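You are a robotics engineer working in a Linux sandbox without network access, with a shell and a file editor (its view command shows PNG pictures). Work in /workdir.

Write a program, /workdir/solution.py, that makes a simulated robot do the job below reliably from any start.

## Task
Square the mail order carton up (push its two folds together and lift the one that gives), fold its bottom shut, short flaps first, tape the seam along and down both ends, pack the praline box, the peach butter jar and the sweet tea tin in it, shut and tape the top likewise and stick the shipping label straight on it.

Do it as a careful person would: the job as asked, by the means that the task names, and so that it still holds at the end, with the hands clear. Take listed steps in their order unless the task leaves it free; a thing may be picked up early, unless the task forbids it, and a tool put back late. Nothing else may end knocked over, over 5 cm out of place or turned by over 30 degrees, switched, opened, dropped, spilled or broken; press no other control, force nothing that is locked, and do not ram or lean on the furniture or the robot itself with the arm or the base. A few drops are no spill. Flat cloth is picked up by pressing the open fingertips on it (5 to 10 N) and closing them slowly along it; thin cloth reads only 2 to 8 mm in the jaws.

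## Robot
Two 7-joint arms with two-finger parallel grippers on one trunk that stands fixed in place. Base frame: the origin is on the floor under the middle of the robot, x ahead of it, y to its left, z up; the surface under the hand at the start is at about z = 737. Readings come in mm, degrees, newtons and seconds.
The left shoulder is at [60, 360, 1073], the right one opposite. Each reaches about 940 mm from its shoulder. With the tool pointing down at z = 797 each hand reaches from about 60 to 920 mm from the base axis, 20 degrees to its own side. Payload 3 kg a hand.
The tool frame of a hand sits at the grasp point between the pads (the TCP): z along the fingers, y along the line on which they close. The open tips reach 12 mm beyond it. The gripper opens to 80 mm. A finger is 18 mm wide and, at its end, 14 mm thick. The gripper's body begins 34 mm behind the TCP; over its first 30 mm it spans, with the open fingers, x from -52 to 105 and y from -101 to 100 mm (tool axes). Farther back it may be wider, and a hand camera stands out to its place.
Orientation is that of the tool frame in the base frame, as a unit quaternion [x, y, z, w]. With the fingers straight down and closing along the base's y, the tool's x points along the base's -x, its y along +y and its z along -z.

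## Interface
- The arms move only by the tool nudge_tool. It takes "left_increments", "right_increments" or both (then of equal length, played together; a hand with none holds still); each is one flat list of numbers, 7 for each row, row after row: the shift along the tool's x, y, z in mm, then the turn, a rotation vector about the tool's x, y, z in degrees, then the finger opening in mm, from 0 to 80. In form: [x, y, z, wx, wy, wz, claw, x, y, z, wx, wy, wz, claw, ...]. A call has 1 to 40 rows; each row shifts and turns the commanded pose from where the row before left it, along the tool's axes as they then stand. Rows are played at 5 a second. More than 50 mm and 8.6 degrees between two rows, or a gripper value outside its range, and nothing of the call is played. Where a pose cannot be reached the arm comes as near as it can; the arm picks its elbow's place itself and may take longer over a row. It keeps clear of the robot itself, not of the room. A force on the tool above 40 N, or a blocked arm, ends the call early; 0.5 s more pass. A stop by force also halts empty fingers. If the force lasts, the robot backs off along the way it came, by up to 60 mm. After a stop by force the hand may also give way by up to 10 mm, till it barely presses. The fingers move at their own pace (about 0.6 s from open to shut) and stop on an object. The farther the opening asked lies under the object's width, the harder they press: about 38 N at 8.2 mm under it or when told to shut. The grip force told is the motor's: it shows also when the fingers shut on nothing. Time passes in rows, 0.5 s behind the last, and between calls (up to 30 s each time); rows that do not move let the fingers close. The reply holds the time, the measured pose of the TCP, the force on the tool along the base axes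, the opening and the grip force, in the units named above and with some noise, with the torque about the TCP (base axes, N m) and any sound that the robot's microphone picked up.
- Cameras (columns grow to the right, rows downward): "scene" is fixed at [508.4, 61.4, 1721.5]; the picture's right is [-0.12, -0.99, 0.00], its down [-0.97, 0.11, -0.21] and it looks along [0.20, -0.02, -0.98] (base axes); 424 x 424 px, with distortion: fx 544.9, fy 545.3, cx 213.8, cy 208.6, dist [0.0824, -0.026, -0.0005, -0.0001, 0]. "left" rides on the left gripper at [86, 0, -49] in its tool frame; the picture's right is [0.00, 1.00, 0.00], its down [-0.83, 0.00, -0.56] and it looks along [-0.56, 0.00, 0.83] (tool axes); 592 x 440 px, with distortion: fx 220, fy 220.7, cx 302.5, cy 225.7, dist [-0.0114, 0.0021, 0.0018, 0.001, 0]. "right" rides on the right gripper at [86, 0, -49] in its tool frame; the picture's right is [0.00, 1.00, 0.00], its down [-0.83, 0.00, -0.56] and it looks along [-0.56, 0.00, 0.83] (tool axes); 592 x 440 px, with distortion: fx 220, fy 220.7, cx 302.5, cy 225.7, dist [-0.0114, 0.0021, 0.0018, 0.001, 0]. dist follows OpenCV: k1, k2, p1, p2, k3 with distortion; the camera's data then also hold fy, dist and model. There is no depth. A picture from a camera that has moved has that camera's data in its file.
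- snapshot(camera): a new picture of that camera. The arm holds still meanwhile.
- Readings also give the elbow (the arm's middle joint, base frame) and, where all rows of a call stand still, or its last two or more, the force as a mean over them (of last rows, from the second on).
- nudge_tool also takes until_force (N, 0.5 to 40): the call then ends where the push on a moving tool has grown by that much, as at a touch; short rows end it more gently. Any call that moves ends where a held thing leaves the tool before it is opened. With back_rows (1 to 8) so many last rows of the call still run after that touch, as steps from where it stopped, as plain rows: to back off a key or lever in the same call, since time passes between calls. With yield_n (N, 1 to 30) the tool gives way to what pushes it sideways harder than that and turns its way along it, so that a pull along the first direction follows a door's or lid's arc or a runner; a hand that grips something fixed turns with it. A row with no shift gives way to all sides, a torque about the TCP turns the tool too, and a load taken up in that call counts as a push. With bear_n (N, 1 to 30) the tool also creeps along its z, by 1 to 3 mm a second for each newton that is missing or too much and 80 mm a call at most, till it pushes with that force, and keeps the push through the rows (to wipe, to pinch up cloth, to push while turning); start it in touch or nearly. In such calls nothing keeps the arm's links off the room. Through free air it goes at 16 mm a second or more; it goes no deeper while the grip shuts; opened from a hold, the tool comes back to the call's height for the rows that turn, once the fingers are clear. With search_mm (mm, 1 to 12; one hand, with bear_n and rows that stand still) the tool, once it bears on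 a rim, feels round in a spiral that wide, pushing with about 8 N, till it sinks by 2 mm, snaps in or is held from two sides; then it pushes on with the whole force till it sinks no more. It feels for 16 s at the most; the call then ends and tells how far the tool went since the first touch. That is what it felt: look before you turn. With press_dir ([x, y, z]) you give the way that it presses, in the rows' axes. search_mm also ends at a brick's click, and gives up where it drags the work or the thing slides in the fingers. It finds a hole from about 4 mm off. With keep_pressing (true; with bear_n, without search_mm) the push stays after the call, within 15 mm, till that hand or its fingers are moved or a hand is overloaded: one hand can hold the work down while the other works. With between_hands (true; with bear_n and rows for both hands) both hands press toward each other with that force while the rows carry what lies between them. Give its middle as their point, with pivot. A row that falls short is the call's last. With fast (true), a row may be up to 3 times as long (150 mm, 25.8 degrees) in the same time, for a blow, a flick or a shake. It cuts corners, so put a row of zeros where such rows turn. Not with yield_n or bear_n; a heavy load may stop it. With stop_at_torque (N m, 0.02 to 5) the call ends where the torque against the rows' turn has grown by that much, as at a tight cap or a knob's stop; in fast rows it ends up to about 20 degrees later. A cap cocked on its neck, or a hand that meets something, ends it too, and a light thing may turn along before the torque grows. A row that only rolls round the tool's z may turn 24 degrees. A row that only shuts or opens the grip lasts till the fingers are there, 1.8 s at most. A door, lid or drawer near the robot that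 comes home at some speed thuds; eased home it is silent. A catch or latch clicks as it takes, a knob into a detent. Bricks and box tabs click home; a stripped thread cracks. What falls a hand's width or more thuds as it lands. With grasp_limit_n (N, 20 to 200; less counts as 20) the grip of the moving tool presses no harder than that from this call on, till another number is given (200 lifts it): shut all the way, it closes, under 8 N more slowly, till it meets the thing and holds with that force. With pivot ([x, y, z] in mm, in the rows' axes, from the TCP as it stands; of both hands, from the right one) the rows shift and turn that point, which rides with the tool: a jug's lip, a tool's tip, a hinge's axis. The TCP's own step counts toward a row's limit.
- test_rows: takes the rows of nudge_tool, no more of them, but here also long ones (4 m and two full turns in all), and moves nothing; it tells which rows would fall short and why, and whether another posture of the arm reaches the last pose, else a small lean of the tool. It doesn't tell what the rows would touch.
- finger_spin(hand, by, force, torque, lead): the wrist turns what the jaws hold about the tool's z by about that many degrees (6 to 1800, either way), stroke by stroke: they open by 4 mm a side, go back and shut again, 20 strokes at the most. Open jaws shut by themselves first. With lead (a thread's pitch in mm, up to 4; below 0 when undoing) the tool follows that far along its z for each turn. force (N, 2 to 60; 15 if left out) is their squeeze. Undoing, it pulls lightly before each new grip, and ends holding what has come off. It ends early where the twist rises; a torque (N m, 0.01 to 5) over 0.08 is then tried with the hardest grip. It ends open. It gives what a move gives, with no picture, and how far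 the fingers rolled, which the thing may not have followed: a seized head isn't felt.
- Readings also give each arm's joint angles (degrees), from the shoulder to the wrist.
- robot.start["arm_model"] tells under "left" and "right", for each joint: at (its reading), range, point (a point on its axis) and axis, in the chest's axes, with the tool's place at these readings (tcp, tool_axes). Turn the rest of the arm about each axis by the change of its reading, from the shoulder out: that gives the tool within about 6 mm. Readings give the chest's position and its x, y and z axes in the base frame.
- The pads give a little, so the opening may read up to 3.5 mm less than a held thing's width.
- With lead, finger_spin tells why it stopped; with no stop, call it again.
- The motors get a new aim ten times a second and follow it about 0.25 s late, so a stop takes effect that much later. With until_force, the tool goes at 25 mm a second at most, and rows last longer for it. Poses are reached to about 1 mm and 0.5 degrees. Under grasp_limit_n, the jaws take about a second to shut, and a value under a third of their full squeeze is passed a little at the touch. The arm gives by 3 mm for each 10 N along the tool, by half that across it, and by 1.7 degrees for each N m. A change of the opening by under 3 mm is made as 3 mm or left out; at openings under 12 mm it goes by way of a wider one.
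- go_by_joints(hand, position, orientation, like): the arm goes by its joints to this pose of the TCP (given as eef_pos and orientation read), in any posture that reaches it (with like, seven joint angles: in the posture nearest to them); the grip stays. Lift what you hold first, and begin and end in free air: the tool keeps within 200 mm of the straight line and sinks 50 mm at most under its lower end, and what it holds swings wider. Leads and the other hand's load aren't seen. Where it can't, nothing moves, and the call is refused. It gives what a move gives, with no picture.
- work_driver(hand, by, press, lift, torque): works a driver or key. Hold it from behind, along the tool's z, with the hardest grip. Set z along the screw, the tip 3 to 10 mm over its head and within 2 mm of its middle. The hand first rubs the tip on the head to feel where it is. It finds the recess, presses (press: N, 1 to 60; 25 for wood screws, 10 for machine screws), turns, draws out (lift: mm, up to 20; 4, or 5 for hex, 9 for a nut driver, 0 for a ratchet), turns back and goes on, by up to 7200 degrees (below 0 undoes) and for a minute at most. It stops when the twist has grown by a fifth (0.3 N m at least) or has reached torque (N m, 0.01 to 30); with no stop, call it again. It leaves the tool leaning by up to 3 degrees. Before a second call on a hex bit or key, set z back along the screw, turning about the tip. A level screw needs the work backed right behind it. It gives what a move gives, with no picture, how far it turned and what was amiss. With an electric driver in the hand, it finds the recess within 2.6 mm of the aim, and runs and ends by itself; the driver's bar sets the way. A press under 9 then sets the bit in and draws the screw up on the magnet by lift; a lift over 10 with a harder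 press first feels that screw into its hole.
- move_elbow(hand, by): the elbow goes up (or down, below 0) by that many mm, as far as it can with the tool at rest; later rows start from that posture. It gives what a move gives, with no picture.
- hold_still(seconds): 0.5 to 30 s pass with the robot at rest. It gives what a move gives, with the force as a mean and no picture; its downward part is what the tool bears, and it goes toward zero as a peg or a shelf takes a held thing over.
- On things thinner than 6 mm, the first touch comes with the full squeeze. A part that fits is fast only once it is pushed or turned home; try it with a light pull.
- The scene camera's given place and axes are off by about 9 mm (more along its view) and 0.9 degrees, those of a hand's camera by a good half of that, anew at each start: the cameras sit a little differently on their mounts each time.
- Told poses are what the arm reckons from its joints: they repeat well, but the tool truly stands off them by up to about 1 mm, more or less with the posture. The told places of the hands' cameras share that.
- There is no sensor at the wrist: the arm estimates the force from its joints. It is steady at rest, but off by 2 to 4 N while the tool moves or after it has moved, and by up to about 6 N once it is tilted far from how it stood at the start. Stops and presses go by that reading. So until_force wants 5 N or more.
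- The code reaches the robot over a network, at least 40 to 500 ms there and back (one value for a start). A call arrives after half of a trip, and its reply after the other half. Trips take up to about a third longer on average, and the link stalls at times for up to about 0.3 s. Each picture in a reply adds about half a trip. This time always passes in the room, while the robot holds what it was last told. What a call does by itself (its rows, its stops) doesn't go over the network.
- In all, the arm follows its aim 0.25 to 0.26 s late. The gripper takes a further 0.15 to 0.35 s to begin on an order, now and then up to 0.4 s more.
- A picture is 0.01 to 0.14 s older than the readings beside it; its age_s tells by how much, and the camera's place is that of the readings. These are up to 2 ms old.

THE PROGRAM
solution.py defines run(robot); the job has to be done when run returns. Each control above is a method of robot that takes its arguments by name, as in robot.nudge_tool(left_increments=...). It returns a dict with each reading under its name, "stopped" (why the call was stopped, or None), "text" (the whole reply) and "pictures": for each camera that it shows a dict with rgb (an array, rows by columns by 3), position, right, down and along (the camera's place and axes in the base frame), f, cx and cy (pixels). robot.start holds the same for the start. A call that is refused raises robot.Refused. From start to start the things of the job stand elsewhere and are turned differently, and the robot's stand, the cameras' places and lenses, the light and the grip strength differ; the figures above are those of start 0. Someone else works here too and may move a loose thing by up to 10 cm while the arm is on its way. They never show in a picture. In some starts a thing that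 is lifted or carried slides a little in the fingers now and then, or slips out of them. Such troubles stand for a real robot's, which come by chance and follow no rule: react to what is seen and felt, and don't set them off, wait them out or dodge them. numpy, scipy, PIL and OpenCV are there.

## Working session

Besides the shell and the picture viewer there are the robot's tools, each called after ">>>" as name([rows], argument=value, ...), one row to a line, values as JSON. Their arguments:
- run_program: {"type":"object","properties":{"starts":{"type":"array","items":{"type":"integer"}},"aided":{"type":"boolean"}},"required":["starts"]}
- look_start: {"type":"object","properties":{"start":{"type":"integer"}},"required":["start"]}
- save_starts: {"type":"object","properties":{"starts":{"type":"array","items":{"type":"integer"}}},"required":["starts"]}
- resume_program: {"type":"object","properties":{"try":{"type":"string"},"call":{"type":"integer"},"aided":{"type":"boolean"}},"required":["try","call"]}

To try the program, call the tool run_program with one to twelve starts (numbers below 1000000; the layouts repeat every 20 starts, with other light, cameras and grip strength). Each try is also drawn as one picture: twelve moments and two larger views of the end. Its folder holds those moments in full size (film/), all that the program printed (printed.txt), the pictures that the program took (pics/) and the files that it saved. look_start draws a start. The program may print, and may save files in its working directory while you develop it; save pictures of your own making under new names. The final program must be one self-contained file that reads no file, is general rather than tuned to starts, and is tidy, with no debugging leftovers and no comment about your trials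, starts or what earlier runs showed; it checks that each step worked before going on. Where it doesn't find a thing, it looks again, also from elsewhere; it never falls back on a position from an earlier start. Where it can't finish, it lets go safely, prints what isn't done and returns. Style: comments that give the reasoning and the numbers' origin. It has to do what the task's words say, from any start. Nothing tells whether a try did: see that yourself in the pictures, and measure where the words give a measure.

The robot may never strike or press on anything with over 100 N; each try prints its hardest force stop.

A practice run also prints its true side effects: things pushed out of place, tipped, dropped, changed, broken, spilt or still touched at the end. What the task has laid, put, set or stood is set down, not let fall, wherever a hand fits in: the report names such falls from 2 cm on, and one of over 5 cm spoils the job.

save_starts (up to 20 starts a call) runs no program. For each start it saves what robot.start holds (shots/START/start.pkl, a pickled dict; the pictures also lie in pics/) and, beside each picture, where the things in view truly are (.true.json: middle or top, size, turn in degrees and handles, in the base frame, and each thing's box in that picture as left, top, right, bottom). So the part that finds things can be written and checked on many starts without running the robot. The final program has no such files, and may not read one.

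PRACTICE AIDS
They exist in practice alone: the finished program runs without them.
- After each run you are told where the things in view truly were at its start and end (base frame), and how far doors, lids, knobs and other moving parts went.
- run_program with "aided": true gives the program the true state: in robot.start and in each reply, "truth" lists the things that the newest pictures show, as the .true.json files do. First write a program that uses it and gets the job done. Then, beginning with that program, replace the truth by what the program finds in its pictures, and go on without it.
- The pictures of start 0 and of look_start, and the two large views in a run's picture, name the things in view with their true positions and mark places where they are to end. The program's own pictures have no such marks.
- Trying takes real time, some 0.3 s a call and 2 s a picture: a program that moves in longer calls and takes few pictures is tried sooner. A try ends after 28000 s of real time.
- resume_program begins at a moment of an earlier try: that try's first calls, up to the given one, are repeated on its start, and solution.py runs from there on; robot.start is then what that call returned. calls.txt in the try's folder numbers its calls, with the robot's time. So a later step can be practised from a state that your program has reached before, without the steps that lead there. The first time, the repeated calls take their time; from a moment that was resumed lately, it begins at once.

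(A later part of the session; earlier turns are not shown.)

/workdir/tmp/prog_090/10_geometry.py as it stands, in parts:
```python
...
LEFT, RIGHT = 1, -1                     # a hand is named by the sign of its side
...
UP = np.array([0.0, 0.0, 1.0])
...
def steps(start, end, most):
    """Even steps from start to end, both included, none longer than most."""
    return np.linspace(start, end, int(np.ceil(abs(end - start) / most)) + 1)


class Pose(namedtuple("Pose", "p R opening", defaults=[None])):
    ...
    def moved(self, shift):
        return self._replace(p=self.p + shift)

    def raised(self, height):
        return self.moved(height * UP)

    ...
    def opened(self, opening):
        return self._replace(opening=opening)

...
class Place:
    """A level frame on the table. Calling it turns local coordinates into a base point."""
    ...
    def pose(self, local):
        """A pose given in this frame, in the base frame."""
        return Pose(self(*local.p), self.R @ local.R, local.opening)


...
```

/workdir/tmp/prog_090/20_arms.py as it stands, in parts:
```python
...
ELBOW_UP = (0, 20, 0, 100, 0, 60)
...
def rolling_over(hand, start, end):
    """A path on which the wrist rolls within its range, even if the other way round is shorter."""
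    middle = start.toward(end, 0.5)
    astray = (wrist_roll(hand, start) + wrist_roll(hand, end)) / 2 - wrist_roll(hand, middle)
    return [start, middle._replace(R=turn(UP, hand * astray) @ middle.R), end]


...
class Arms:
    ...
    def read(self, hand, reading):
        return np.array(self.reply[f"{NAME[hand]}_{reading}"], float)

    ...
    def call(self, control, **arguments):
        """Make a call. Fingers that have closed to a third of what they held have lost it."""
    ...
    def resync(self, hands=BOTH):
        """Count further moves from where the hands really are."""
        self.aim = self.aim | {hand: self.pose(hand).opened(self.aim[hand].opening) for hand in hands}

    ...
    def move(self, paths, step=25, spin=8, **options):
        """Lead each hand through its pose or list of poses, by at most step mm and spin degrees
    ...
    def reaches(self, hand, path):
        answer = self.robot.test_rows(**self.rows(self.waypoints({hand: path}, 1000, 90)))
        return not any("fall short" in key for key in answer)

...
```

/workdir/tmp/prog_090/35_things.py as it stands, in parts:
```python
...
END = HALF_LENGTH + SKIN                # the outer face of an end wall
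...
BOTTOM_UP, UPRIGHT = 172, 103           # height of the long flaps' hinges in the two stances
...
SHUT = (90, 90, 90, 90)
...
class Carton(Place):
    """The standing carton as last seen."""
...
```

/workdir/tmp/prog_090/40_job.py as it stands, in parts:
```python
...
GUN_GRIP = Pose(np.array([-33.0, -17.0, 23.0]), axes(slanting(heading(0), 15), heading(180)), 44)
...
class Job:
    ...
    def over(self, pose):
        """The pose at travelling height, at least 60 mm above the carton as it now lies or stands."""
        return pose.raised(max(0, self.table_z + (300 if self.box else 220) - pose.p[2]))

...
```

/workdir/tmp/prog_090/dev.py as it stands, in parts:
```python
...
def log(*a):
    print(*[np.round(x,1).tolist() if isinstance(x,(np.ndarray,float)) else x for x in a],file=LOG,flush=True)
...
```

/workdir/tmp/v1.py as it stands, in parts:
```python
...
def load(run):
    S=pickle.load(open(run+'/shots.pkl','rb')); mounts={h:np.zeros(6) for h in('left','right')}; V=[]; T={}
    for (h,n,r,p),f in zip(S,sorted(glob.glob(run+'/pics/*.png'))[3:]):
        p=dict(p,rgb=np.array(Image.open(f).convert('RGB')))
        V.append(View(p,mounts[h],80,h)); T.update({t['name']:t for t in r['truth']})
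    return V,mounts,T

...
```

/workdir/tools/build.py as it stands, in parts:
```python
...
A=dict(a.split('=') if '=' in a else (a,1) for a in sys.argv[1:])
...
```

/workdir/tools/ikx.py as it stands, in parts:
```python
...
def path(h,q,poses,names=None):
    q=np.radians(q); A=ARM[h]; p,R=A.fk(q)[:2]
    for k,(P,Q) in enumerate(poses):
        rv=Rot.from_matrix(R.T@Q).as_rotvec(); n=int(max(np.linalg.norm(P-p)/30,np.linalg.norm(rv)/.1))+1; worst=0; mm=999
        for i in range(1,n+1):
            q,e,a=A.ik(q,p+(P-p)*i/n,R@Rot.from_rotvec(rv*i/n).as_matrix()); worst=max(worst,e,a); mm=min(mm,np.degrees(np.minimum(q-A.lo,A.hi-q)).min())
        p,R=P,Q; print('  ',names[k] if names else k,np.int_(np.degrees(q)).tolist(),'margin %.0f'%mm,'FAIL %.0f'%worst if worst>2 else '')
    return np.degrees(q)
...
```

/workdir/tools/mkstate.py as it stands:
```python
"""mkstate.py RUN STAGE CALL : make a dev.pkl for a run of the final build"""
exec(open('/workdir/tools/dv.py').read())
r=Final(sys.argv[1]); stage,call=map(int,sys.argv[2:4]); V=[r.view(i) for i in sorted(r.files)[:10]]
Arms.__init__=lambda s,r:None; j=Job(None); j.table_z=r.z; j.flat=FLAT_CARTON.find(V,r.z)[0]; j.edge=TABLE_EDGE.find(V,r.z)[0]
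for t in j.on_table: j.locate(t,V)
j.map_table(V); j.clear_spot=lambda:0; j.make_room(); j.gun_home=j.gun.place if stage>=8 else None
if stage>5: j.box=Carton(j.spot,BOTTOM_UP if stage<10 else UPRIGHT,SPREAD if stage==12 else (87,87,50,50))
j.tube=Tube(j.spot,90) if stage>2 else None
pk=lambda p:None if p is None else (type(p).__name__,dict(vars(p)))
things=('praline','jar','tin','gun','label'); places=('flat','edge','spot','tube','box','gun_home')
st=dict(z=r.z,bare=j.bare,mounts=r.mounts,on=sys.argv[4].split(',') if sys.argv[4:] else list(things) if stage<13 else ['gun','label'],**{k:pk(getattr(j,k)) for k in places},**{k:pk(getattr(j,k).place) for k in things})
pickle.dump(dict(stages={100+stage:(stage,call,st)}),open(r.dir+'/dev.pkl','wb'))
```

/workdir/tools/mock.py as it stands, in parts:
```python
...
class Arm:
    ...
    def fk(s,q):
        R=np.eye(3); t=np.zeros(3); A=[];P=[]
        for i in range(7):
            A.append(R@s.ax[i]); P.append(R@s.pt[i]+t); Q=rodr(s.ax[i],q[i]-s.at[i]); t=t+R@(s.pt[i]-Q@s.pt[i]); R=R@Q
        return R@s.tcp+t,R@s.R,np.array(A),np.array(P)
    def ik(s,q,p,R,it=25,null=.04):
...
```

```bash
cd /workdir && cat prog/dev.py; cat tools/build.py; cat tmp/pre3.py; sed -n 1,50p tools/mock.py
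```

```text
# ---------------------------------------------------------------- development only
import pickle, traceback, base64, zlib, time
SGN=1; LOG=open('log.txt','w')
def log(*a):
    print(*[np.round(x,1).tolist() if isinstance(x,(np.ndarray,float)) else x for x in a],file=LOG,flush=True)
class Spy:
    def __init__(s,robot,n):
        s.r=robot; s.start=robot.start; s.Refused=robot.Refused; s.n=n; s.truth={}; s.hist=[]; s.job=None; s.last={}; s.npic=0; s.take(robot.start)
    def take(s,r):
        s.now={t['name'].replace('mail order carton ','').replace('mail order ',''):t for t in r.get('truth',[])}; s.truth.update(s.now)
    def state(s):
        T=s.now; g=lambda k:('%.0f'%T[k]['now'] if k in T else '?')
        if not T: return ''
        o='w%s'%g('left wall')
        for e in('bottom','top'): o+=' %s[%s]'%(e[0],' '.join(g(f'{w} {e} flap') for w in('left','right','front','back')))
        if 'inside' in T: o+=' in%s y%.0f'%(np.int_(T['inside']['top']).tolist(),T['inside']['yaw'])
        if 'red tape gun' in T and s.job.gun_astray: o+=' G%s %.0f %s'%(np.int_(T['red tape gun']['centre']).tolist(),T['red tape gun']['yaw'],T['red tape gun']['tilt'])
        return o
    def events(s,r,where):
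        # in-hand slides and things that move by themselves
        if 'left_eef_pos' not in r: return
        for k,t in s.now.items():
            if not any(x in k for x in('praline','jar','tin','gun','feeder','shipping')): continue
            c=np.array(t['centre']); key=k,0
            for h in BOTH:
                n=NAME[h]; p=np.array(r[n+'_eef_pos'])
                if r[n+'_grip_force']>8 and np.linalg.norm(c-p)<70: c=(c-p)@Rotation.from_quat(r[n+'_orientation']).as_matrix(); key=k,h; break
            old=s.last.get(k)
            if old and old[0]==key:
                if np.linalg.norm(c-old[1])<(4 if 'ship' not in k else 30): continue
                log('!!',s.n,where,k,'in hand' if key[1] else 'moved',c-old[1],'tilt',t.get('tilt'))
            s.last[k]=key,c
    def __getattr__(s,name):
        def f(**k):
            r=getattr(s.r,name)(**k); s.n+=1; s.take(r)
            st=[x for x in traceback.extract_stack()[:-1] if hasattr(Job,x.name)]
            where=f'{st[-1].name}:{st[-1].lineno}' if st else ''
            if name=='snapshot': s.npic+=1
            elif name=='test_rows':
                if any('fall short' in x for x in r): log(f'#{s.n}',where,r['text'][:200])
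            else:
                o=f"#{s.n} {where} {name[:2]} t{r['time_s']:.0f} "
                for h in BOTH:
                    n=NAME[h]; o+=f"{n[0]}{np.int_(np.round(np.array(r[n+'_eef_pos'])-s.job.arms.aim[h].p)).tolist()}F{np.int_(np.round(r[n+'_contact_force'])).tolist()}w{r[n+'_grip_width']:.0f} "
                ex={k[:28]:str(v)[:110] for k,v in r.items() if not(k.startswith(('left_','right_','chest','stopped in')) or 'joints allow' in k or k in('stops so far','text','time_s','truth','pictures','arm_model')) and v}
                log((o+s.state()).replace(', ',','),ex or '')
            s.events(r,where)
            s.hist.append((s.n,where,name,{k:v for k,v in r.items() if k!='pictures'}))
            return r
        return f
def run(robot):
    first,n0,state=pickle.loads(zlib.decompress(base64.b64decode(RESUME))) if RESUME else (0,0,None)
    spy=Spy(robot,n0); job=spy.job=Job(spy); shots=[]; fits=[]; stages={}
    def pk(p): return None if p is None else (type(p).__name__,{k:v for k,v in vars(p).items()})
    def unpk(d):
        if d is None: return None
        p=object.__new__(globals()[d[0]]); vars(p).update(d[1]); return p
    things=('praline','jar','tin','gun','label'); places=('flat','edge','spot','tube','box','gun_home')
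    pre=None
    if state:
        job.table_z=state['z']; job.arms.mounts=state['mounts']
        job.bare=state.get('bare')
        for k in places: setattr(job,k,unpk(state.get(k)))
        for k in things: getattr(job,k).place=unpk(state[k])
        job.on_table=[getattr(job,k) for k in state['on']]
        if 'PRE' in globals(): pre=PRE
    pic=Arms.picture
    def picture(s,hand):
        v=pic(s,hand); v.index=len(shots)
        if not MOCK: shots.append(dict(hand=hand,tool=tuple(v.tool),mount=s.mounts[hand],call=spy.n,truth=spy.now,pic=dict(position=v.told_position,right=v.told_axes[:,0],down=v.told_axes[:,1],along=v.told_axes[:,2],f=v.focal[0],fy=v.focal[1],cx=v.middle[0],cy=v.middle[1],dist=v.dist)))
        return v
    Arms.picture=picture
    def truth_of(views):
        T={}
        for v in views: T.update(shots[v.index]['truth'])
        return T
    def wrapfit(cls,name):
        old=getattr(cls,name)
        def f(s,views,*a,**k):
            t=time.time(); p,sup=old(s,views,*a,**k); T=truth_of(views); o=''
            if cls is Carton:
                o=f"c{p.corner:.0f} {[round(x) for x in p.angles.values()]}"
                if 'inside' in T:
                    w=next((T[k]['now'] for k in('left wall','right wall') if k in T),90); mid=np.array(T['inside']['top'])+np.sign(cos(T['inside']['yaw']))*SGN*71.7*cos(w)*p.ex; e=p.local(mid)[:2]; o+=f" err{np.round(e,1).tolist()} {wrap(T['inside']['yaw']-p.yaw,180):.1f}"
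                    spy.now=T; o+=' '+spy.state()
                    if CHEAT and (np.linalg.norm(e)>4 or sup<.25):
                        p=Carton(Place([*mid[:2],p.origin[2]],wrap(T['inside']['yaw'],180)),s.hinge,s.angles.values()); o+=f' CHEAT s{sup:.2f}'; sup=1
            elif cls is Tube:
                o=f"a{p.angle:.1f}"
                if 'carton' in T: o+=f" err{np.round(p.local(np.array(T['carton']['centre']))[:2],1).tolist()} {wrap(T['carton']['yaw']+90-p.yaw):.1f} wall {T.get('left wall',T.get('right wall',{})).get('now')}"
            nm=cls.__name__ if cls is not Shape else next((k for k in things if getattr(job,k).shape is s),'shape')
            if nm in things:
                t_=next((v for k_,v in T.items() if getattr(job,nm).name in k_),None)
                if t_: o=f"err{np.round(p.local(np.array(t_['centre']))[:2],1).tolist()} {wrap(t_['yaw']-p.yaw,90):.1f} tilt{t_['tilt']}"
            log('  FIT',nm,[v.index for v in views],p.origin,float(p.yaw),f's{sup:.2f}',o,f'{time.time()-t:.1f}s')
            fits.append(dict(kind=nm,views=[v.index for v in views],guess=pk(s) if cls is not Shape else None,args=[pk(x) if isinstance(x,Place) else x for x in a],got=pk(p),sup=sup,stage=stage))
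            return p,sup
        setattr(cls,name,f)
    ts=Carton.tape_support
    def tape_support(s,views):
        r={'m':1} if MOCK else ts(s,views); log('  TAPE',[v.index for v in views],[round(float(x),2) for x in r.values()]); return r
    Carton.tape_support=tape_support
    ro=roller_offset
    def ro2(v,m,a):
        r=ro(v,m,a); log('  ROLLER',v.index,r[0],f's{r[1]:.2f}'); return r
    globals()['roller_offset']=ro2
    if MOCK: MOCK(globals(),job)
    else: wrapfit(Carton,'fitted'); wrapfit(Tube,'fitted'); wrapfit(Shape,'find')
    def save(key):
        stages[key]=(stage,spy.n,dict(z=job.table_z,bare=job.bare,mounts=job.arms.mounts,on=[k for k in things if getattr(job,k) in job.on_table],**{k:pk(getattr(job,k)) for k in places},**{k:pk(getattr(job,k).place) for k in things}))
        pickle.dump(dict(stages=stages),open('dev.pkl','wb'))
    def tb(e): return [f'{x.name}:{x.lineno}' for x in traceback.extract_tb(e.__traceback__)][1:]
    def spied(f):
        def g(job):
            try: f(job)
            except Exception as e:
                log('== TROUBLE',repr(e)[:120],tb(e))
                if 100+stage not in stages: save(100+stage)
                if MOCK: raise KeyboardInterrupt
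                raise
        return g
    Job.recover=spied(Job.recover); skew=Job.label_skew
    def label_skew(s):
        x=0 if MOCK else skew(s); log('  SKEW',float(x)); return x
    Job.label_skew=label_skew
    try:
        for stage in range(first,min(LAST+1,len(STEPS)-2*bool(MOCK))):
            save(stage); task,step=STEPS[stage]
            log('== STAGE',stage,step.__name__,'call',spy.n)
            if pre and stage==first: pre(job)
            if not attempt(job,task,spied(step)): log('== GAVE UP',task); job.back_off(); break
        else: log('== DONE')
    except BaseException as e:
        log('== FAILED',repr(e)[:200],tb(e))
    pickle.dump(dict(hist=spy.hist,shots=shots,fits=fits,stages=stages,mounts=job.arms.mounts),open('dev.pkl','wb'))
"""build.py [final] [last=N] [cheat=1] [resume=RUN:STAGE]"""
import sys,glob,pickle,zlib,base64
A=dict(a.split('=') if '=' in a else (a,1) for a in sys.argv[1:])
src=''.join(open(f).read() for f in sorted(glob.glob('/workdir/prog/[0-9]*.py')))
if 'final' not in A:
    R=None
    if 'resume' in A:
        run,st=A['resume'].split(':'); s=pickle.load(open(f'/workdir/runs/{run}/dev.pkl','rb'))['stages'][int(st)]; s=(s[0]+(s[0]>8 and int(run[:3])<=80),*s[1:]); print('resume',run,'call',s[1]); R=base64.b64encode(zlib.compress(pickle.dumps(s))).decode()
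    src+=open('/workdir/prog/dev.py').read()+f"MOCK=None; LAST={A.get('last',99)}; CHEAT={A.get('cheat',0)}; RESUME={R!r}\n"
    if 'extra' in A: src+=open(A['extra']).read()
open('/workdir/solution.py','w').write(src)
def PRE(job):
    a=job.arms; R=a.robot; a.aim[RIGHT]=a.aim[RIGHT].opened(0); a.held[RIGHT]=22
    home=job.over(job.gun_home.pose(GUN_GRIP).opened(0))
    def st(m): log('==',m,a.read(RIGHT,'eef_pos'),a.read(RIGHT,'joint angles'),a.reaches(RIGHT,rolling_over(RIGHT,a.aim[RIGHT],home)))
    def t(m,f):
        try: f(); a.resync(); st(m+' ok'); return True
        except Exception as e: log('==',m,repr(e)[:60])
    def free(p): a.call("go_by_joints",hand='right',position=p.p.tolist(),orientation=Rotation.from_matrix(p.R).as_quat().tolist())
    here=a.aim[RIGHT]
    for m,f in (('home free',lambda:free(home.raised(100))),('home out',lambda:a.go_by_joints(RIGHT,home.raised(100),ELBOW_OUT)),('home low',lambda:a.go_by_joints(RIGHT,home,ELBOW_UP)),('home high',lambda:a.go_by_joints(RIGHT,home.raised(250),ELBOW_UP)),
                ('unturned',lambda:a.go_by_joints(RIGHT,here._replace(p=home.raised(100).p),ELBOW_UP)),('unturned free',lambda:free(here._replace(p=home.raised(100).p))),
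                ('half',lambda:a.go_by_joints(RIGHT,here.toward(home.raised(100),.5),ELBOW_UP)),('fwd',lambda:a.go_by_joints(RIGHT,here.moved(np.array([150,0,50])),ELBOW_UP))):
        if t(m,f): break
    t('home',lambda:a.go_by_joints(RIGHT,home.raised(100),ELBOW_UP))
    raise KeyboardInterrupt
"""kinematic stand-in: checks reach only"""
import sys,pickle,json,os,numpy as np
from scipy.spatial.transform import Rotation as Rot
sys.path.insert(0,'/workdir/tools')
def rodr(a,t):
    K=np.array([[0,-a[2],a[1]],[a[2],0,-a[0]],[-a[1],a[0],0]]); return np.eye(3)+np.sin(t)*K+(1-np.cos(t))*K@K
class Arm:
    def __init__(s,m):
        s.at=np.radians(m['at']); s.ax=np.array(m['axis']); s.ax/=np.linalg.norm(s.ax,axis=1)[:,None]; s.pt=np.array(m['point'])+[0,0,1073.]
        s.lo,s.hi=np.radians(m['range']).T; s.tcp=np.array(m['tcp'])+[0,0,1073.]; s.R=Rot.from_matrix(np.array(m['tool_axes']).T).as_matrix()
    def fk(s,q):
        R=np.eye(3); t=np.zeros(3); A=[];P=[]
        for i in range(7):
            A.append(R@s.ax[i]); P.append(R@s.pt[i]+t); Q=rodr(s.ax[i],q[i]-s.at[i]); t=t+R@(s.pt[i]-Q@s.pt[i]); R=R@Q
        return R@s.tcp+t,R@s.R,np.array(A),np.array(P)
    def ik(s,q,p,R,it=25,null=.04):
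        q=q.copy()
        for k in range(it):
            x,Q,A,P=s.fk(q); e=np.r_[(p-x)/300,Rot.from_matrix(R@Q.T).as_rotvec()]
            if k>2 and np.linalg.norm(e)<1e-4: break
            J=np.vstack([np.cross(A,x-P).T/300,A.T])
            m=np.minimum(q-s.lo,s.hi-q); w=np.clip(m/.25,.01,1); Jp=(w[:,None]*J.T)@np.linalg.inv((J*w)@J.T+1e-4*np.eye(6))
            dq=Jp@e
            if k<2:
                g=np.exp(-(q-s.lo)/.3)-np.exp(-(s.hi-q)/.3); g[2]-=.15*q[2]; dq+=null*(np.eye(7)-np.linalg.pinv(J)@J)@g*4
            dq*=min(1,.3/abs(dq).max()) if abs(dq).max()>0 else 1
            q=np.clip(q+dq,s.lo,s.hi); q[3]=max(q[3],np.radians(27))
        x,Q,A,P=s.fk(q); return q,np.linalg.norm(p-x),np.degrees(Rot.from_matrix(R@Q.T).magnitude())
ST=pickle.load(open('/workdir/shots/0/start.pkl','rb')); ARM={h:Arm(ST['arm_model'][h]) for h in('left','right')}
class Mock:
    class Refused(Exception): pass
    def __init__(s,start):
        s.start=start; s.q={h:np.radians(start[h+'_joint angles']) for h in ARM}; s.w={h:start[h+'_grip_width'] for h in ARM}; s.t=0
        s.cmd={h:(np.array(start[h+'_eef_pos']),Rot.from_quat(start[h+'_orientation']).as_matrix()) for h in ARM}
    def reply(s,**k):
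        r=dict(stopped=None,time_s=round(s.t,1),text='',truth=s.start.get('truth',[]),pictures=s.start.get('pictures',{}),**k)
        for h in ARM:
            p,R=s.cmd[h]
            r.update({h+'_eef_pos':p.tolist(),h+'_orientation':Rot.from_matrix(R).as_quat().tolist(),h+'_contact_force':[0,0,0],h+'_ft_torque':[0,0,0],h+'_grip_width':s.w[h],h+'_grip_force':0,h+'_joint angles':np.round(np.degrees(s.q[h])).tolist(),h+'_elbow':ARM[h].fk(s.q[h])[3][3].tolist()})
        return r
    def nudge_tool(s,**k):
        ex={}
        for h in ARM:
            rows=np.reshape(k.get(h+'_increments',[]),(-1,7))
            for i,r in enumerate(rows):
                assert np.linalg.norm(r[:3])<=50 and np.linalg.norm(r[3:6])<=8.6
                p,R=s.cmd[h]; p=p+R@r[:3]; R=R@Rot.from_rotvec(np.radians(r[3:6])).as_matrix(); s.cmd[h]=(p,R); s.w[h]=r[6]
                s.q[h],e,a=ARM[h].ik(s.q[h],p,R)
                if e>2 or a>1: ex[h+' MOCK short']=f'row {i} {e:.0f}mm {a:.0f}deg'
            if len(rows): n=len(rows)
```

```bash
cd /workdir && cat > tools/exitq.py <<'E'
import pickle,glob,numpy as np,os
rows=[]
for f in sorted(glob.glob('runs/0[6-9]*/dev.pkl')):
    try: D=pickle.load(open(f,'rb'))
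    except Exception: continue
    H=[h for h in D.get('hist',[]) if 'right_joint angles' in h[3]]
    for i,h in enumerate(H[:-1]):
        if h[1].startswith('lay_tape') and not H[i+1][1].startswith(('lay_tape','touch_wall','pin_')) and 'snap' in str(H[i-3][3].get('heard')):
            rows.append((f.split('/')[1],[(x[3]['right_eef_pos'],x[3]['right_orientation'],x[3]['right_joint angles'],x[1]) for x in H[i-14:i+2]]))
pickle.dump(rows,open('tmp/exitq.pkl','wb'))
print(len(rows))
rows.sort(key=lambda r:-r[1][-2][2][4])
for n,r in rows[:10]+rows[len(rows)//2:][:3]+rows[-3:]:
    print(n,np.int_(r[-5][0]).tolist(),*[str(np.int_(x[2]).tolist()).replace(' ','') for x in (r[0],r[-5],r[-3],r[-2],r[-1])])
E
python tools/exitq.py
```

```text
88
087_start217 [391, -3, 947] [12,29,1,99,90,64,57] [19,0,17,156,139,59,-25] [26,-24,19,159,138,45,-6] [78,-96,-68,152,143,-33,-78] [78,-84,-58,145,163,-32,-85]
061_start98 [449, -1, 1018] [144,-13,-101,161,160,69,-91] [122,-52,-86,139,148,15,-63] [102,-38,-55,141,147,11,-37] [85,-89,-57,144,143,-32,-61] [83,-76,-64,138,164,-32,-88]
065_start113 [490, 70, 946] [32,24,13,145,156,76,-84] [23,16,13,132,133,51,-15] [25,-3,17,138,132,42,-3] [8,-22,-5,157,94,65,10] [8,15,-8,109,5,41,-9]
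065_start113 [488, 68, 948] [38,23,7,146,158,77,-82] [28,15,9,133,133,52,-14] [30,-4,13,139,132,42,-3] [14,-24,-10,158,93,62,10] [13,15,-13,108,7,41,-10]
066_start135 [511, 30, 945] [37,22,2,147,153,78,-80] [28,14,3,135,132,55,-19] [30,-3,7,140,130,45,-8] [14,-20,-16,155,91,65,3] [9,50,-22,52,22,64,-18]
065_start113 [493, 69, 1015] [34,11,12,148,160,68,-80] [26,7,12,133,131,45,-7] [28,-8,15,134,126,36,7] [16,-30,-10,154,89,59,21] [15,15,-15,108,7,41,-10]
062_start115 [525, 24, 949] [21,23,-1,108,98,58,54] [27,15,3,133,129,54,-12] [28,-2,6,138,125,44,0] [12,-18,-15,152,88,66,10] [10,49,-21,55,20,62,-18]
060_start83 [492, 38, 957] [27,21,14,150,153,78,-85] [17,12,16,136,127,53,-7] [19,-6,18,140,125,45,6] [2,-20,-5,154,88,70,17] [0,39,0,100,7,26,-18]
066_start127 [405, 48, 932] [34,17,11,155,152,80,-83] [30,9,9,147,138,60,-36] [33,-13,13,153,139,48,-23] [13,-32,-15,167,87,66,-6] [19,21,-13,98,9,46,-15]
061_start87 [422, 45, 937] [23,18,17,153,144,77,-83] [18,11,18,144,132,60,-35] [21,-12,21,151,132,52,-18] [1,-23,-6,160,87,75,-7] [6,35,0,104,4,25,-13]
065_start122 [425, 21, 962] [39,14,6,160,154,83,-83] [30,3,4,147,130,57,-14] [34,-17,8,152,126,45,1] [14,-33,-21,162,77,67,15] [22,24,-22,95,8,47,5]
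066_start136 [511, -49, 1015] [1,5,26,159,137,74,-75] [-1,0,24,142,113,57,-1] [1,-20,23,147,110,56,16] [-15,-20,-2,145,77,84,18] [-12,17,-6,105,6,43,-18]
066_start141 [471, -21, 941] [31,18,0,157,139,85,-81] [26,9,0,144,122,63,-18] [28,-14,3,152,119,52,-4] [9,-19,-23,154,76,76,4] [12,15,-23,109,15,43,-26]
060_start97 [431, -41, 949] [47,14,-14,165,142,89,-80] [41,2,-15,153,122,64,-19] [45,-22,-12,158,118,47,-6] [21,-31,-39,159,66,69,9] [4,31,-17,115,28,21,-28]
062_start106 [460, -35, 1021] [43,0,-8,166,144,77,-76] [38,-5,-11,148,113,56,3] [42,-25,-9,150,105,43,20] [24,-34,-36,151,63,68,31] [29,26,-45,100,27,47,-23]
087_start206 [410, -3, 1034] [95,-7,-45,168,163,71,-84] [41,-12,-4,153,128,47,0] [45,-30,0,152,120,32,17] [22,-57,-29,166,61,55,42] [32,27,-50,99,31,49,-26]
```

```bash
cd /workdir && export OMP_NUM_THREADS=1 && python tools/mkstate.py 090_start227 8 218 && cat > tmp/pre4.py <<'E'
def PRE(job):
    a=job.arms; R=a.robot; a.aim[RIGHT]=a.aim[RIGHT].opened(0); a.held[RIGHT]=22
    box=job.box=Carton(Place([636,30,job.table_z],-10),BOTTOM_UP,SHUT)
    home=job.over(job.gun_home.pose(GUN_GRIP).opened(0))
    def st(m): log('==',m,a.read(RIGHT,'eef_pos'),np.int_(a.read(RIGHT,'joint angles')).tolist(),np.int_(a.read(RIGHT,'elbow')).tolist(),a.reaches(RIGHT,rolling_over(RIGHT,job.over(a.aim[RIGHT]),home)))
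    st('start'); log('==',a.read(RIGHT,'orientation').tolist(),job.table_z,home.p,job.gun_home.yaw)
    p0=a.aim[RIGHT]
    for f in steps(.2,1,.2):
        a.move({RIGHT:p0.moved(f*((END+30)*box.ex+20*UP-250*box.ey))}); st(f)
    raise KeyboardInterrupt
E
python tools/build.py resume=090_start227:108 extra=tmp/pre4.py; grep -n "^END\|END =" prog/*.py
```

```text
resume 090_start227 call 218
prog/35_things.py:178:END = HALF_LENGTH + SKIN                # the outer face of an end wall
```

>>> resume_program(try="090_start227", call=218)

```text
start 227: the program ran to its end; ended at 493 s after 11 calls; force stops 0; side effects: mo carton back bottom is still touched; mo gun is still touched; picture: runs/091_start227/film.png
truly, at the start (base frame, mm): mail order carton middle [677.0, 137.0, 741.0], turned -83.0 degrees; praline box middle [666.0, 416.0, 759.0], turned 90.0 degrees; mail order carton inside top [633.0, 132.0, 812.0], turned -83.0 degrees; peach butter jar middle [632.0, -191.0, 772.0], turned -73.0 degrees; sweet tea tin middle [574.0, 354.0, 772.0], turned 162.0 degrees; shipping label middle [762.0, 354.0, 814.0], turned -83.0 degrees; mail order carton back bottom flap middle [609.0, -12.0, 750.0], turned to 0.0 degrees (shut 90.0, open 0.0); label feeder middle [793.0, 358.0, 776.0], turned -83.0 degrees; mail order carton left bottom flap middle [592.0, 157.0, 747.0], turned to 0.0 degrees (shut 90.0, open 0.0); mail order carton front bottom flap middle [592.0, 127.0, 741.0], turned to 0.0 degrees (shut 90.0, open 0.0); mail order carton left wall middle [674.0, 167.0, 747.0], turned to 2.0 degrees (shut 90.0, open 0.0); mail order carton back wall middle [694.0, -2.0, 750.0], turned to 178.0 degrees (shut 90.0, open 0.0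)
truly, at the end (base frame, mm): mail order carton middle [625.0, -41.0, 860.0], turned -10.0 degrees; praline box middle [666.0, 416.0, 759.0], turned 90.0 degrees; mail order carton inside top [637.0, 30.0, 905.0], turned -10.0 degrees; peach butter jar middle [684.0, -360.0, 772.0], turned -73.0 degrees; sweet tea tin middle [574.0, 354.0, 772.0], turned 162.0 degrees; shipping label middle [762.0, 354.0, 814.0], turned -83.0 degrees; mail order carton back bottom flap middle [643.0, 65.0, 911.0], turned to 90.3 degrees (shut 90.0, open 0.0); red tape gun middle [517.0, -202.0, 1135.0], turned -11.0 degrees; mail order carton back wall middle [649.0, 101.0, 860.0], turned to 90.3 degrees (shut 90.0, open 0.0); mail order carton left bottom flap middle [572.0, 41.0, 907.0], turned to 89.9 degrees (shut 90.0, open 0.0); mail order carton front bottom flap middle [631.0, -6.0, 911.0], turned to 90.2 degrees (shut 90.0, open 0.0); mail order carton right bottom flap middle [702.0, 19.0, 907.0], turned to 89.9 degrees (shut 90.0, open 0.0); mail order carton left wall middle [536.0, 47.0, 860.0], turned to 89.7 degrees (shut 90.0, open 0.0); mail order carton right wall middle [737.0, 13.0, 860.0], turned to 89.7 degrees (shut 90.0, open 0.0); mail order carton back top flap middle [649.0, 99.0, 774.0], turned to 3.0 degrees (shut 90.0, open 0.0); mail order carton left top flap middle [537.0, 47.0, 778.0], turned to 0.4 degrees (shut 90.0, open 0.0)
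truly, parts that move: mail order carton back bottom flap turns from 90 (shut) to 0 (open) degrees: 0 at the start, -1.4 to 90.3 on the way, 90.3 at the end; mail order carton left bottom flap turns from 90 (shut) to 0 (open) degrees: 0 at the start, 0 to 100.3 on the way, 89.9 at the end; mail order carton front bottom flap turns from 90 (shut) to 0 (open) degrees: 0 at the start, -1.7 to 90.3 on the way, 90.2 at the end; mail order carton left wall turns from 90 (shut) to 0 (open) degrees: 2 at the start, 2 to 134 on the way, 89.7 at the end; mail order carton back wall turns from 90 (shut) to 0 (open) degrees: 178 at the start, 46 to 178 on the way, 90.3 at the end; mail order carton left top flap turns from 90 (shut) to 0 (open) degrees: 0 at the start, 0 to 0.4 on the way, 0.4 at the end; mail order carton front top flap turns from 90 (shut) to 0 (open) degrees: 0 at the start, -0.4 to 3.9 on the way, 1.1 at the end; mail order carton back top flap turns from 90 (shut) to 0 (open) degrees: 0 at the start, -0.9 to 3.7 on the way, 3 at the end
```

```bash
cd /workdir && cut -c1-260 runs/091_start227/log.txt; python - <<'E'
import pickle,numpy as np
st=pickle.load(open('/workdir/shots/0/start.pkl','rb')); print(st['arm_model']['right'])
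E
```

```text
== STAGE 8 tape call 218
== start [396.7, 79.1, 1128.3] [-63, 30, 116, 134, 155, 15, -46] [183, -439, 1364] True
== [0.437, 0.639, 0.613, -0.158] 738.6 [751.4, -266.5, 1038.6] 17.4
#220  nu t487 l[0,0,0]F[2,-1,16]w80 r[0,1,0]F[0,3,-2]w22  
== 0.2 [414.1, 25.8, 1132.4] [-69, 39, 118, 138, 147, 10, -45] [187, -495, 1342] True
#222  nu t488 l[0,0,0]F[2,-1,16]w80 r[0,1,0]F[-1,4,-2]w22  
== 0.4 [431.6, -28.1, 1136.5] [-73, 50, 118, 140, 139, 3, -45] [191, -549, 1304] True
#224  nu t490 l[0,0,0]F[2,-2,16]w80 r[0,0,0]F[-1,3,-2]w22  
== 0.6 [449.4, -82.4, 1139.9] [-75, 63, 117, 140, 131, -6, -45] [196, -599, 1249] True
#226  nu t491 l[0,0,0]F[1,-1,17]w80 r[1,0,0]F[-1,3,-1]w22  
#227  right hand would fall short: row 2, 3 (row 2: joint 5, 6 at its end (1 is at the shoulder); short by 118.0 mm and 42.0 degrees; another posture of the arm reaches the last pose)
== 0.8 [467.9, -136.4, 1144.0] [-75, 77, 117, 138, 126, -19, -49] [206, -633, 1177] False
#228  nu t493 l[0,0,0]F[2,-1,16]w80 r[0,0,0]F[0,3,-2]w22  
#229  right hand would fall short: row 2, 3 (row 2: joint 5, 6 at its end (1 is at the shoulder); short by 126.0 mm and 51.0 degrees; another posture of the arm reaches the last pose)
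== 1.0 [484.8, -190.6, 1148.1] [-77, 85, 116, 132, 134, -29, -62] [202, -647, 1134] False
== FAILED KeyboardInterrupt() ['PRE:2462']
{'at': [11.57, 9.14, 4.34, 111.58, -0.87, 59.25, 16.22], 'range': [[-164.0, 164.0], [-99.0, 99.0], [-164.0, 164.0], [6.0, 174.0], [-164.0, 164.0], [-33.0, 179.0], [-209.0, 119.0]], 'point': [[60.0, -360.0, 0.0], [60.0, -360.0, 0.0], [109.2, -349.9, 312.0], [187.5, -327.5, 298.9], [545.2, -224.3, 173.9], [545.2, -224.3, 173.9], [629.8, -199.7, 66.9]], 'axis': [[0.0, 0.0, 1.0], [-0.2006, 0.9797, 0.0], [0.1557, 0.0319, 0.9873], [-0.2733, 0.9619, 0.012], [0.8255, 0.2409, -0.5104], [-0.2808, 0.9598, -0.0011], [0.0013, -0.0008, -1.0]], 'slides': [False, False, False, False, False, False, False], 'tcp': [630.0, -199.8, -33.1], 'tool_axes': [[-1.0, -0.0014, -0.0013], [-0.0014, 1.0, -0.0008], [0.0013, -0.0008, -1.0]]}
```

```bash
cd /workdir && export OMP_NUM_THREADS=1 && cat > tools/exitsim.py <<'E'
import sys; sys.path.insert(0,'/workdir/tools')
from mock import *
rows=pickle.load(open('tmp/exitq.pkl','rb')); A=ARM['right']
def go(q,p,R,P,Q,null):
    rv=Rot.from_matrix(R.T@Q).as_rotvec(); n=int(max(np.linalg.norm(P-p)/20,np.linalg.norm(rv)/.1))+1; qs=[]; w=0
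    for i in range(1,n+1):
        q,e,a=A.ik(q,p+(P-p)*i/n,R@Rot.from_rotvec(rv*i/n).as_matrix(),null=null); qs.append(np.degrees(q)); w=max(w,e,a)
    return q,qs,w
rows.sort(key=lambda r:r[1][-3][2][5])
for n,r in rows[:6]+rows[-2:]:
    print(n,np.int_(r[-4][2]).tolist(),np.int_(r[-3][2]).tolist(),np.int_(r[-2][2]).tolist())
    for sw in (0,15,30):
        q=np.radians(r[-4][2]); p,R=A.fk(q)[:2]; T=Rot.from_euler('z',sw,degrees=True).as_matrix(); ro=p+[100,0,-140]
        P1=ro+T@(p-ro)+[0,0,118]; P2=P1+[130,-250,20]; P3=np.array([740,-430,1040.]); Q3=Rot.from_euler('y',165,degrees=True).as_matrix()
        q,a,w1=go(q,p,R,P1,T@R,0.02); q,b,w2=go(q,P1,T@R,P2,T@R,0.02); q,c,w3=go(q,P2,T@R,P3,Q3,0.02)
        print('   ',sw,np.int_(a[-1]).tolist(),np.int_(b[-1]).tolist(),np.int_(c[-1]).tolist(),'min q6',int(min(x[5] for x in a+b+c)),'max q4',int(max(x[3] for x in a+b)),round(max(w1,w2,w3)))
E
python tools/exitsim.py
```

```text
061_start98 [120, -45, -83, 145, 151, 22, -60] [102, -38, -55, 141, 147, 11, -37] [85, -89, -57, 144, 143, -32, -61]
    0 [106, -41, -59, 140, 153, 9, -46] [102, -76, -74, 116, 163, -33, -91] [164, -50, -158, 37, 162, -33, -181] min q6 -33 max q4 145 196
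    15 [121, -71, -66, 135, 128, -14, -46] [110, -82, -75, 100, 164, -33, -101] [164, -50, -158, 37, 162, -33, -181] min q6 -33 max q4 144 231
    30 [129, -78, -76, 117, 164, -33, -95] [118, -85, -73, 78, 164, -33, -108] [164, -50, -158, 37, 162, -33, -181] min q6 -33 max q4 144 286
087_start206 [42, -15, -1, 157, 134, 46, -3] [45, -30, 0, 152, 120, 32, 17] [22, -57, -29, 166, 61, 55, 42]
    0 [46, -30, 0, 152, 120, 32, 17] [27, -27, -31, 146, 74, 62, 30] [22, 20, -31, 103, 17, 44, -16] min q6 32 max q4 156 0
    15 [41, -29, -8, 153, 96, 51, 25] [22, -14, -34, 134, 66, 87, 26] [20, 20, -29, 103, 16, 44, -16] min q6 44 max q4 157 0
    30 [36, -22, -14, 147, 79, 71, 25] [17, 0, -35, 119, 61, 109, 20] [20, 20, -29, 103, 16, 44, -16] min q6 44 max q4 157 0
065_start113 [27, 4, 14, 137, 137, 45, -11] [28, -8, 15, 134, 126, 36, 7] [16, -30, -10, 154, 89, 59, 21]
    0 [29, -8, 13, 135, 126, 36, 6] [13, -8, -8, 133, 91, 64, 19] [8, 18, -15, 103, 9, 43, -12] min q6 36 max q4 139 0
    15 [25, -8, 9, 136, 105, 54, 15] [7, 0, -10, 124, 79, 83, 19] [8, 18, -15, 103, 9, 43, -12] min q6 43 max q4 138 0
    30 [20, -2, 5, 130, 88, 71, 17] [2, 11, -10, 109, 70, 101, 18] [8, 18, -16, 103, 9, 43, -12] min q6 43 max q4 138 0
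065_start122 [29, -9, 10, 150, 128, 49, 0] [33, -23, 7, 146, 115, 40, 21] [16, -39, -20, 156, 73, 66, 33]
    0 [32, -23, 9, 146, 116, 40, 21] [14, -17, -18, 138, 80, 71, 28] [11, 18, -18, 103, 10, 44, -12] min q6 40 max q4 150 0
    15 [27, -20, 2, 145, 96, 60, 25] [9, -6, -19, 127, 70, 92, 25] [10, 18, -18, 103, 10, 44, -12] min q6 44 max q4 150 0
    30 [23, -13, -2, 138, 81, 79, 24] [4, 6, -19, 112, 63, 111, 21] [10, 18, -18, 103, 10, 44, -12] min q6 44 max q4 150 0
065_start127 [17, -6, 28, 149, 140, 50, -16] [20, -21, 26, 146, 129, 41, 5] [7, -41, -6, 162, 85, 67, 19]
    0 [22, -21, 25, 146, 129, 40, 5] [6, -19, -5, 145, 88, 69, 14] [2, 18, -9, 103, 6, 43, -10] min q6 40 max q4 151 0
    15 [17, -20, 18, 147, 107, 59, 11] [0, -10, -6, 135, 75, 88, 12] [2, 18, -9, 103, 6, 43, -10] min q6 43 max q4 149 0
    30 [12, -13, 14, 142, 90, 76, 11] [-4, 1, -6, 121, 65, 104, 9] [2, 17, -9, 103, 6, 43, -10] min q6 43 max q4 149 0
065_start113 [29, 11, 11, 139, 139, 52, -19] [30, -4, 13, 139, 132, 42, -3] [14, -24, -10, 158, 93, 62, 10]
    0 [31, -3, 12, 139, 132, 42, -3] [12, -3, -9, 137, 94, 66, 11] [9, 18, -16, 103, 9, 43, -12] min q6 42 max q4 143 0
    15 [26, -3, 8, 139, 109, 56, 5] [7, 4, -11, 128, 79, 84, 12] [9, 18, -16, 103, 9, 43, -12] min q6 43 max q4 140 0
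    30 [21, 2, 4, 133, 90, 72, 9] [2, 14, -11, 114, 68, 100, 11] [9, 18, -17, 103, 10, 43, -12] min q6 43 max q4 139 0
087_start212 [-6, -10, 29, 155, 107, 69, -1] [-6, -29, 27, 153, 102, 73, 19] [-23, -14, 3, 139, 70, 96, 15]
    0 [-2, -28, 24, 153, 102, 71, 18] [-19, -5, 1, 129, 71, 94, 16] [-6, 17, 0, 103, 2, 43, -7] min q6 43 max q4 155 0
    15 [-7, -19, 20, 146, 85, 86, 15] [-21, 5, 1, 116, 61, 108, 13] [-6, 17, 0, 103, 2, 43, -7] min q6 43 max q4 154 0
    30 [-11, -8, 18, 135, 70, 98, 12] [-23, 17, 3, 99, 52, 121, 10] [-6, 17, 0, 103, 2, 43, -7] min q6 43 max q4 153 0
061_start89 [-26, 0, 53, 156, 117, 66, -15] [-20, -31, 47, 159, 116, 77, 12] [-43, -17, 22, 150, 75, 96, 6]
    0 [-15, -29, 43, 159, 115, 74, 11] [-34, -4, 17, 138, 75, 89, 8] [-17, 18, 12, 103, -3, 43, -4] min q6 43 max q4 159 0
    15 [-24, -19, 40, 153, 94, 86, 7] [-37, 5, 18, 126, 61, 100, 7] [-17, 18, 12, 103, -3, 43, -4] min q6 43 max q4 157 0
    30 [-29, -7, 40, 143, 75, 93, 4] [-38, 16, 20, 111, 48, 110, 6] [-18, 18, 13, 103, -3, 43, -3] min q6 43 max q4 156 0
```

```bash
cd /workdir && export OMP_NUM_THREADS=1 && cat > tools/exitsim.py <<'E'
import sys; sys.path.insert(0,'/workdir/tools')
from mock import *
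rows=pickle.load(open('tmp/exitq.pkl','rb')); A=ARM['right']
def go(q,p,R,P,Q,null):
    rv=Rot.from_matrix(R.T@Q).as_rotvec(); n=int(max(np.linalg.norm(P-p)/20,np.linalg.norm(rv)/.1))+1; qs=[]; w=0
    for i in range(1,n+1):
        q,e,a=A.ik(q,p+(P-p)*i/n,R@Rot.from_rotvec(rv*i/n).as_matrix(),null=null); qs.append(np.degrees(q)); w=max(w,e,a)
    return q,qs,w
rows.sort(key=lambda r:r[1][-3][2][5])
u=lambda v:v/np.linalg.norm(v)
for n,q0 in [('227',[-55,40,108,137,156,22,-66])]+[(n,r[-4][2]) for n,r in rows[:2]+rows[-1:]+[r for r in rows if '217' in r[0]]]:
    print(n,np.int_(q0).tolist())
    for sw in (0,20,30):
        q=np.radians(q0); p,R,_,P=A.fk(q); N=np.cross(P[3]-P[0],p-210*R[:,2]-P[0]); T=Rot.from_rotvec(np.radians(sw)*u(np.cross(R[:,2],N))).as_matrix()
        P1=p+[0,0,118]; P2=P1+[130,-250,20]; P3=np.array([740,-430,1040.]); Q3=Rot.from_euler('y',165,degrees=True).as_matrix()
        q,a,w1=go(q,p,R,P1,T@R,0.02); q,b,w2=go(q,P1,T@R,P2,T@R,0.02); q,c,w3=go(q,P2,T@R,P3,Q3,0.02)
        print('   ',sw,np.int_(a[-1]).tolist(),np.int_(b[-1]).tolist(),np.int_(c[-1]).tolist(),'min q6',int(min(x[5] for x in a+b+c)),'max q4',int(max(x[3] for x in a+b)),round(max(w1,w2,w3)),np.int_(T@[80,0,-160]).tolist())
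E
python tools/exitsim.py; python tools/mkstate.py 090_start227 8 218 && cat > tmp/pre4.py <<'E'
def PRE(job):
    a=job.arms; R=a.robot; a.aim[RIGHT]=a.aim[RIGHT].opened(0); a.held[RIGHT]=22
    box=job.box=Carton(Place([636,30,job.table_z],-10),BOTTOM_UP,SHUT)
    home=job.over(job.gun_home.pose(GUN_GRIP).opened(0))
    def st(m): log('==',m,np.int_(a.read(RIGHT,'eef_pos')).tolist(),np.int_(a.read(RIGHT,'joint angles')).tolist(),a.reaches(RIGHT,rolling_over(RIGHT,job.over(a.aim[RIGHT]),home)))
    p0=a.aim[RIGHT]
    a.move({RIGHT:p0.moved((END+30)*box.ex+20*UP-250*box.ey),LEFT:a.aim[LEFT].raised(120)}); st('exit')
    way=rolling_over(RIGHT,job.over(a.aim[RIGHT]),home)
    with contextlib.suppress(Unreachable): a.move({RIGHT:way[0].raised(100)})
    a.resync(); st('up'); here=a.aim[RIGHT]; q=a.read(RIGHT,'joint angles')
    def gj(p,like): a.call("go_by_joints",hand='right',position=p.p.tolist(),orientation=Rotation.from_matrix(p.R).as_quat().tolist(),**({'like':[float(x) for x in like]} if like is not None else {})); a.resync()
    for (ln,like),i,k,up in itertools.product((('up',np.r_[ELBOW_UP,q[6]]),('wrist',np.r_[q[:4],0,60,q[6]]),('free',None)),(2,0),(2,1,0),(50,200)):
        try: gj(way[i].raised(up)._replace(R=way[k].R),like)
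        except R.Refused: continue
        st(f'{ln} p{i} R{k} +{up}')
        try: gj(here,q)
        except R.Refused: log('== no way back'); break
    raise KeyboardInterrupt
E
python tools/build.py resume=090_start227:108 extra=tmp/pre4.py
```

```text
227 [-55, 40, 108, 137, 156, 22, -66]
    0 [-63, 36, 124, 126, 156, 7, -56] [-63, 82, 123, 115, 138, -32, -72] [-13, 50, 20, 37, 164, -33, -181] min q6 -33 max q4 135 201 [80, 0, -160]
    20 [-46, 65, 114, 128, 126, 6, -52] [-55, 92, 117, 103, 164, -33, -107] [-13, 50, 20, 37, 164, -33, -181] min q6 -33 max q4 135 240 [80, 56, -149]
    30 [-39, 84, 115, 131, 94, 0, -34] [-86, 63, 108, 133, 56, 49, 17] [-51, 26, 51, 102, -26, 47, 10] min q6 0 max q4 139 0 [74, 82, -140]
061_start98 [120, -45, -83, 145, 151, 22, -60]
    0 [106, -41, -59, 140, 153, 9, -46] [102, -76, -74, 116, 163, -33, -91] [164, -50, -158, 37, 162, -33, -181] min q6 -33 max q4 145 196 [80, 0, -160]
    20 [117, -67, -72, 143, 126, 11, -44] [110, -97, -73, 109, 164, -33, -103] [164, -50, -158, 37, 162, -33, -181] min q6 -33 max q4 145 231 [83, 59, -146]
    30 [119, -81, -75, 144, 104, 11, -34] [84, -60, -83, 138, 55, 53, 21] [119, -34, -115, 101, -39, 51, 17] min q6 10 max q4 150 0 [80, 87, -133]
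087_start206 [42, -15, -1, 157, 134, 46, -3]
    0 [46, -30, 0, 152, 120, 32, 17] [27, -27, -31, 146, 74, 62, 30] [22, 20, -31, 103, 17, 44, -16] min q6 32 max q4 156 0 [80, 0, -160]
    20 [41, -24, -8, 150, 99, 58, 24] [22, -10, -33, 133, 70, 93, 27] [20, 20, -28, 103, 15, 44, -16] min q6 44 max q4 156 0 [64, 38, -162]
    30 [40, -18, -12, 147, 92, 71, 25] [19, -2, -32, 126, 69, 106, 25] [19, 20, -28, 103, 15, 44, -16] min q6 44 max q4 156 0 [52, 55, -161]
061_start89 [-26, 0, 53, 156, 117, 66, -15]
    0 [-15, -29, 43, 159, 115, 74, 11] [-34, -4, 17, 138, 75, 89, 8] [-17, 18, 12, 103, -3, 43, -4] min q6 43 max q4 159 0 [80, 0, -160]
    20 [-24, -12, 43, 150, 96, 89, 5] [-37, 9, 20, 125, 63, 104, 8] [-17, 18, 12, 103, -3, 43, -4] min q6 43 max q4 156 0 [63, 43, -161]
    30 [-27, -2, 44, 144, 86, 93, 4] [-37, 16, 22, 118, 58, 111, 9] [-16, 18, 11, 103, -2, 43, -4] min q6 43 max q4 155 0 [50, 62, -159]
087_start217 [22, -2, 19, 160, 145, 60, -27]
    0 [27, -24, 17, 159, 138, 45, -6] [7, -18, -15, 153, 86, 70, 4] [6, 18, -13, 103, 8, 43, -11] min q6 43 max q4 163 0 [80, 0, -160]
    20 [21, -17, 12, 156, 111, 65, 2] [0, -5, -12, 140, 72, 92, 5] [4, 18, -12, 103, 7, 43, -10] min q6 43 max q4 160 0 [65, 33, -163]
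    30 [18, -12, 10, 152, 100, 75, 3] [-1, 1, -11, 133, 67, 101, 4] [4, 18, -12, 103, 7, 43, -10] min q6 43 max q4 159 0 [53, 48, -163]
087_start217 [3, -19, 38, 160, 136, 56, -2]
    0 [11, -36, 30, 157, 123, 48, 20] [-5, -22, -4, 147, 82, 76, 20] [-2, 17, -3, 103, 4, 43, -8] min q6 43 max q4 160 0 [80, 0, -160]
    20 [5, -27, 24, 152, 101, 70, 24] [-11, -9, -1, 134, 69, 95, 21] [-4, 17, -1, 103, 3, 43, -8] min q6 43 max q4 159 0 [62, 23, -165]
    30 [2, -21, 23, 147, 92, 79, 25] [-12, -3, 0, 126, 63, 104, 21] [-5, 17, -1, 103, 2, 43, -7] min q6 43 max q4 159 0 [51, 32, -168]
resume 090_start227 call 218
```

>>> resume_program(try="090_start227", call=218)

```text
start 227: the program ran to its end; ended at 656 s after 104 calls; force stops 0; side effects: mo gun is still touched; picture: runs/092_start227/film.png
truly, at the start (base frame, mm): mail order carton middle [677.0, 137.0, 741.0], turned -83.0 degrees; praline box middle [666.0, 416.0, 759.0], turned 90.0 degrees; mail order carton inside top [633.0, 132.0, 812.0], turned -83.0 degrees; peach butter jar middle [632.0, -191.0, 772.0], turned -73.0 degrees; sweet tea tin middle [574.0, 354.0, 772.0], turned 162.0 degrees; shipping label middle [762.0, 354.0, 814.0], turned -83.0 degrees; mail order carton back bottom flap middle [609.0, -12.0, 750.0], turned to 0.0 degrees (shut 90.0, open 0.0); label feeder middle [793.0, 358.0, 776.0], turned -83.0 degrees; mail order carton left bottom flap middle [592.0, 157.0, 747.0], turned to 0.0 degrees (shut 90.0, open 0.0); mail order carton front bottom flap middle [592.0, 127.0, 741.0], turned to 0.0 degrees (shut 90.0, open 0.0); mail order carton left wall middle [674.0, 167.0, 747.0], turned to 2.0 degrees (shut 90.0, open 0.0); mail order carton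 back wall middle [694.0, -2.0, 750.0], turned to 178.0 degrees (shut 90.0, open 0.0)
truly, at the end (base frame, mm): mail order carton middle [624.0, -41.0, 860.0], turned -10.0 degrees; mail order carton inside top [636.0, 30.0, 905.0], turned -10.0 degrees; peach butter jar middle [684.0, -360.0, 772.0], turned -73.0 degrees; shipping label middle [762.0, 354.0, 814.0], turned -83.0 degrees; red tape gun middle [518.0, -202.0, 1235.0], turned -10.0 degrees; mail order carton back bottom flap middle [642.0, 66.0, 911.0], turned to 90.3 degrees (shut 90.0, open 0.0); mail order carton left bottom flap middle [571.0, 41.0, 907.0], turned to 89.9 degrees (shut 90.0, open 0.0); mail order carton front bottom flap middle [630.0, -6.0, 911.0], turned to 90.3 degrees (shut 90.0, open 0.0); mail order carton right bottom flap middle [701.0, 19.0, 907.0], turned to 89.9 degrees (shut 90.0, open 0.0); mail order carton back wall middle [648.0, 101.0, 860.0], turned to 90.3 degrees (shut 90.0, open 0.0); mail order carton left wall middle [536.0, 47.0, 860.0], turned to 89.7 degrees (shut 90.0, open 0.0); mail order carton right wall middle [736.0, 13.0, 860.0], turned to 89.7 degrees (shut 90.0, open 0.0); mail order carton back top flap middle [648.0, 100.0, 774.0], turned to 1.5 degrees (shut 90.0, open 0.0); mail order carton left top flap middle [536.0, 47.0, 778.0], turned to 0.4 degrees (shut 90.0, open 0.0); mail order carton right top flap middle [736.0, 13.0, 778.0], turned to 0.0 degrees (shut 90.0, open 0.0); label feeder middle [793.0, 358.0, 776.0], turned -83.0 degrees
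truly, parts that move: mail order carton back bottom flap turns from 90 (shut) to 0 (open) degrees: 0 at the start, 0 to 90.3 on the way, 90.3 at the end; mail order carton left bottom flap turns from 90 (shut) to 0 (open) degrees: 0 at the start, 0 to 89.9 on the way, 89.9 at the end; mail order carton front bottom flap turns from 90 (shut) to 0 (open) degrees: 0 at the start, 0 to 90.3 on the way, 90.3 at the end; mail order carton left wall turns from 90 (shut) to 0 (open) degrees: 2 at the start, 2 to 89.7 on the way, 89.7 at the end; mail order carton back wall turns from 90 (shut) to 0 (open) degrees: 178 at the start, 90.3 to 178 on the way, 90.3 at the end; mail order carton right bottom flap turns from 90 (shut) to 0 (open) degrees: 89.9 at the start, 89.9 to 89.9 on the way, 89.9 at the end; mail order carton right wall turns from 90 (shut) to 0 (open) degrees: 89.7 at the start, 89.7 to 89.7 on the way, 89.7 at the end; mail order carton back top flap turns from 90 (shut) to 0 (open) degrees: 3 at the start, 1.5 to 3 on the way, 1.5 at the end
```

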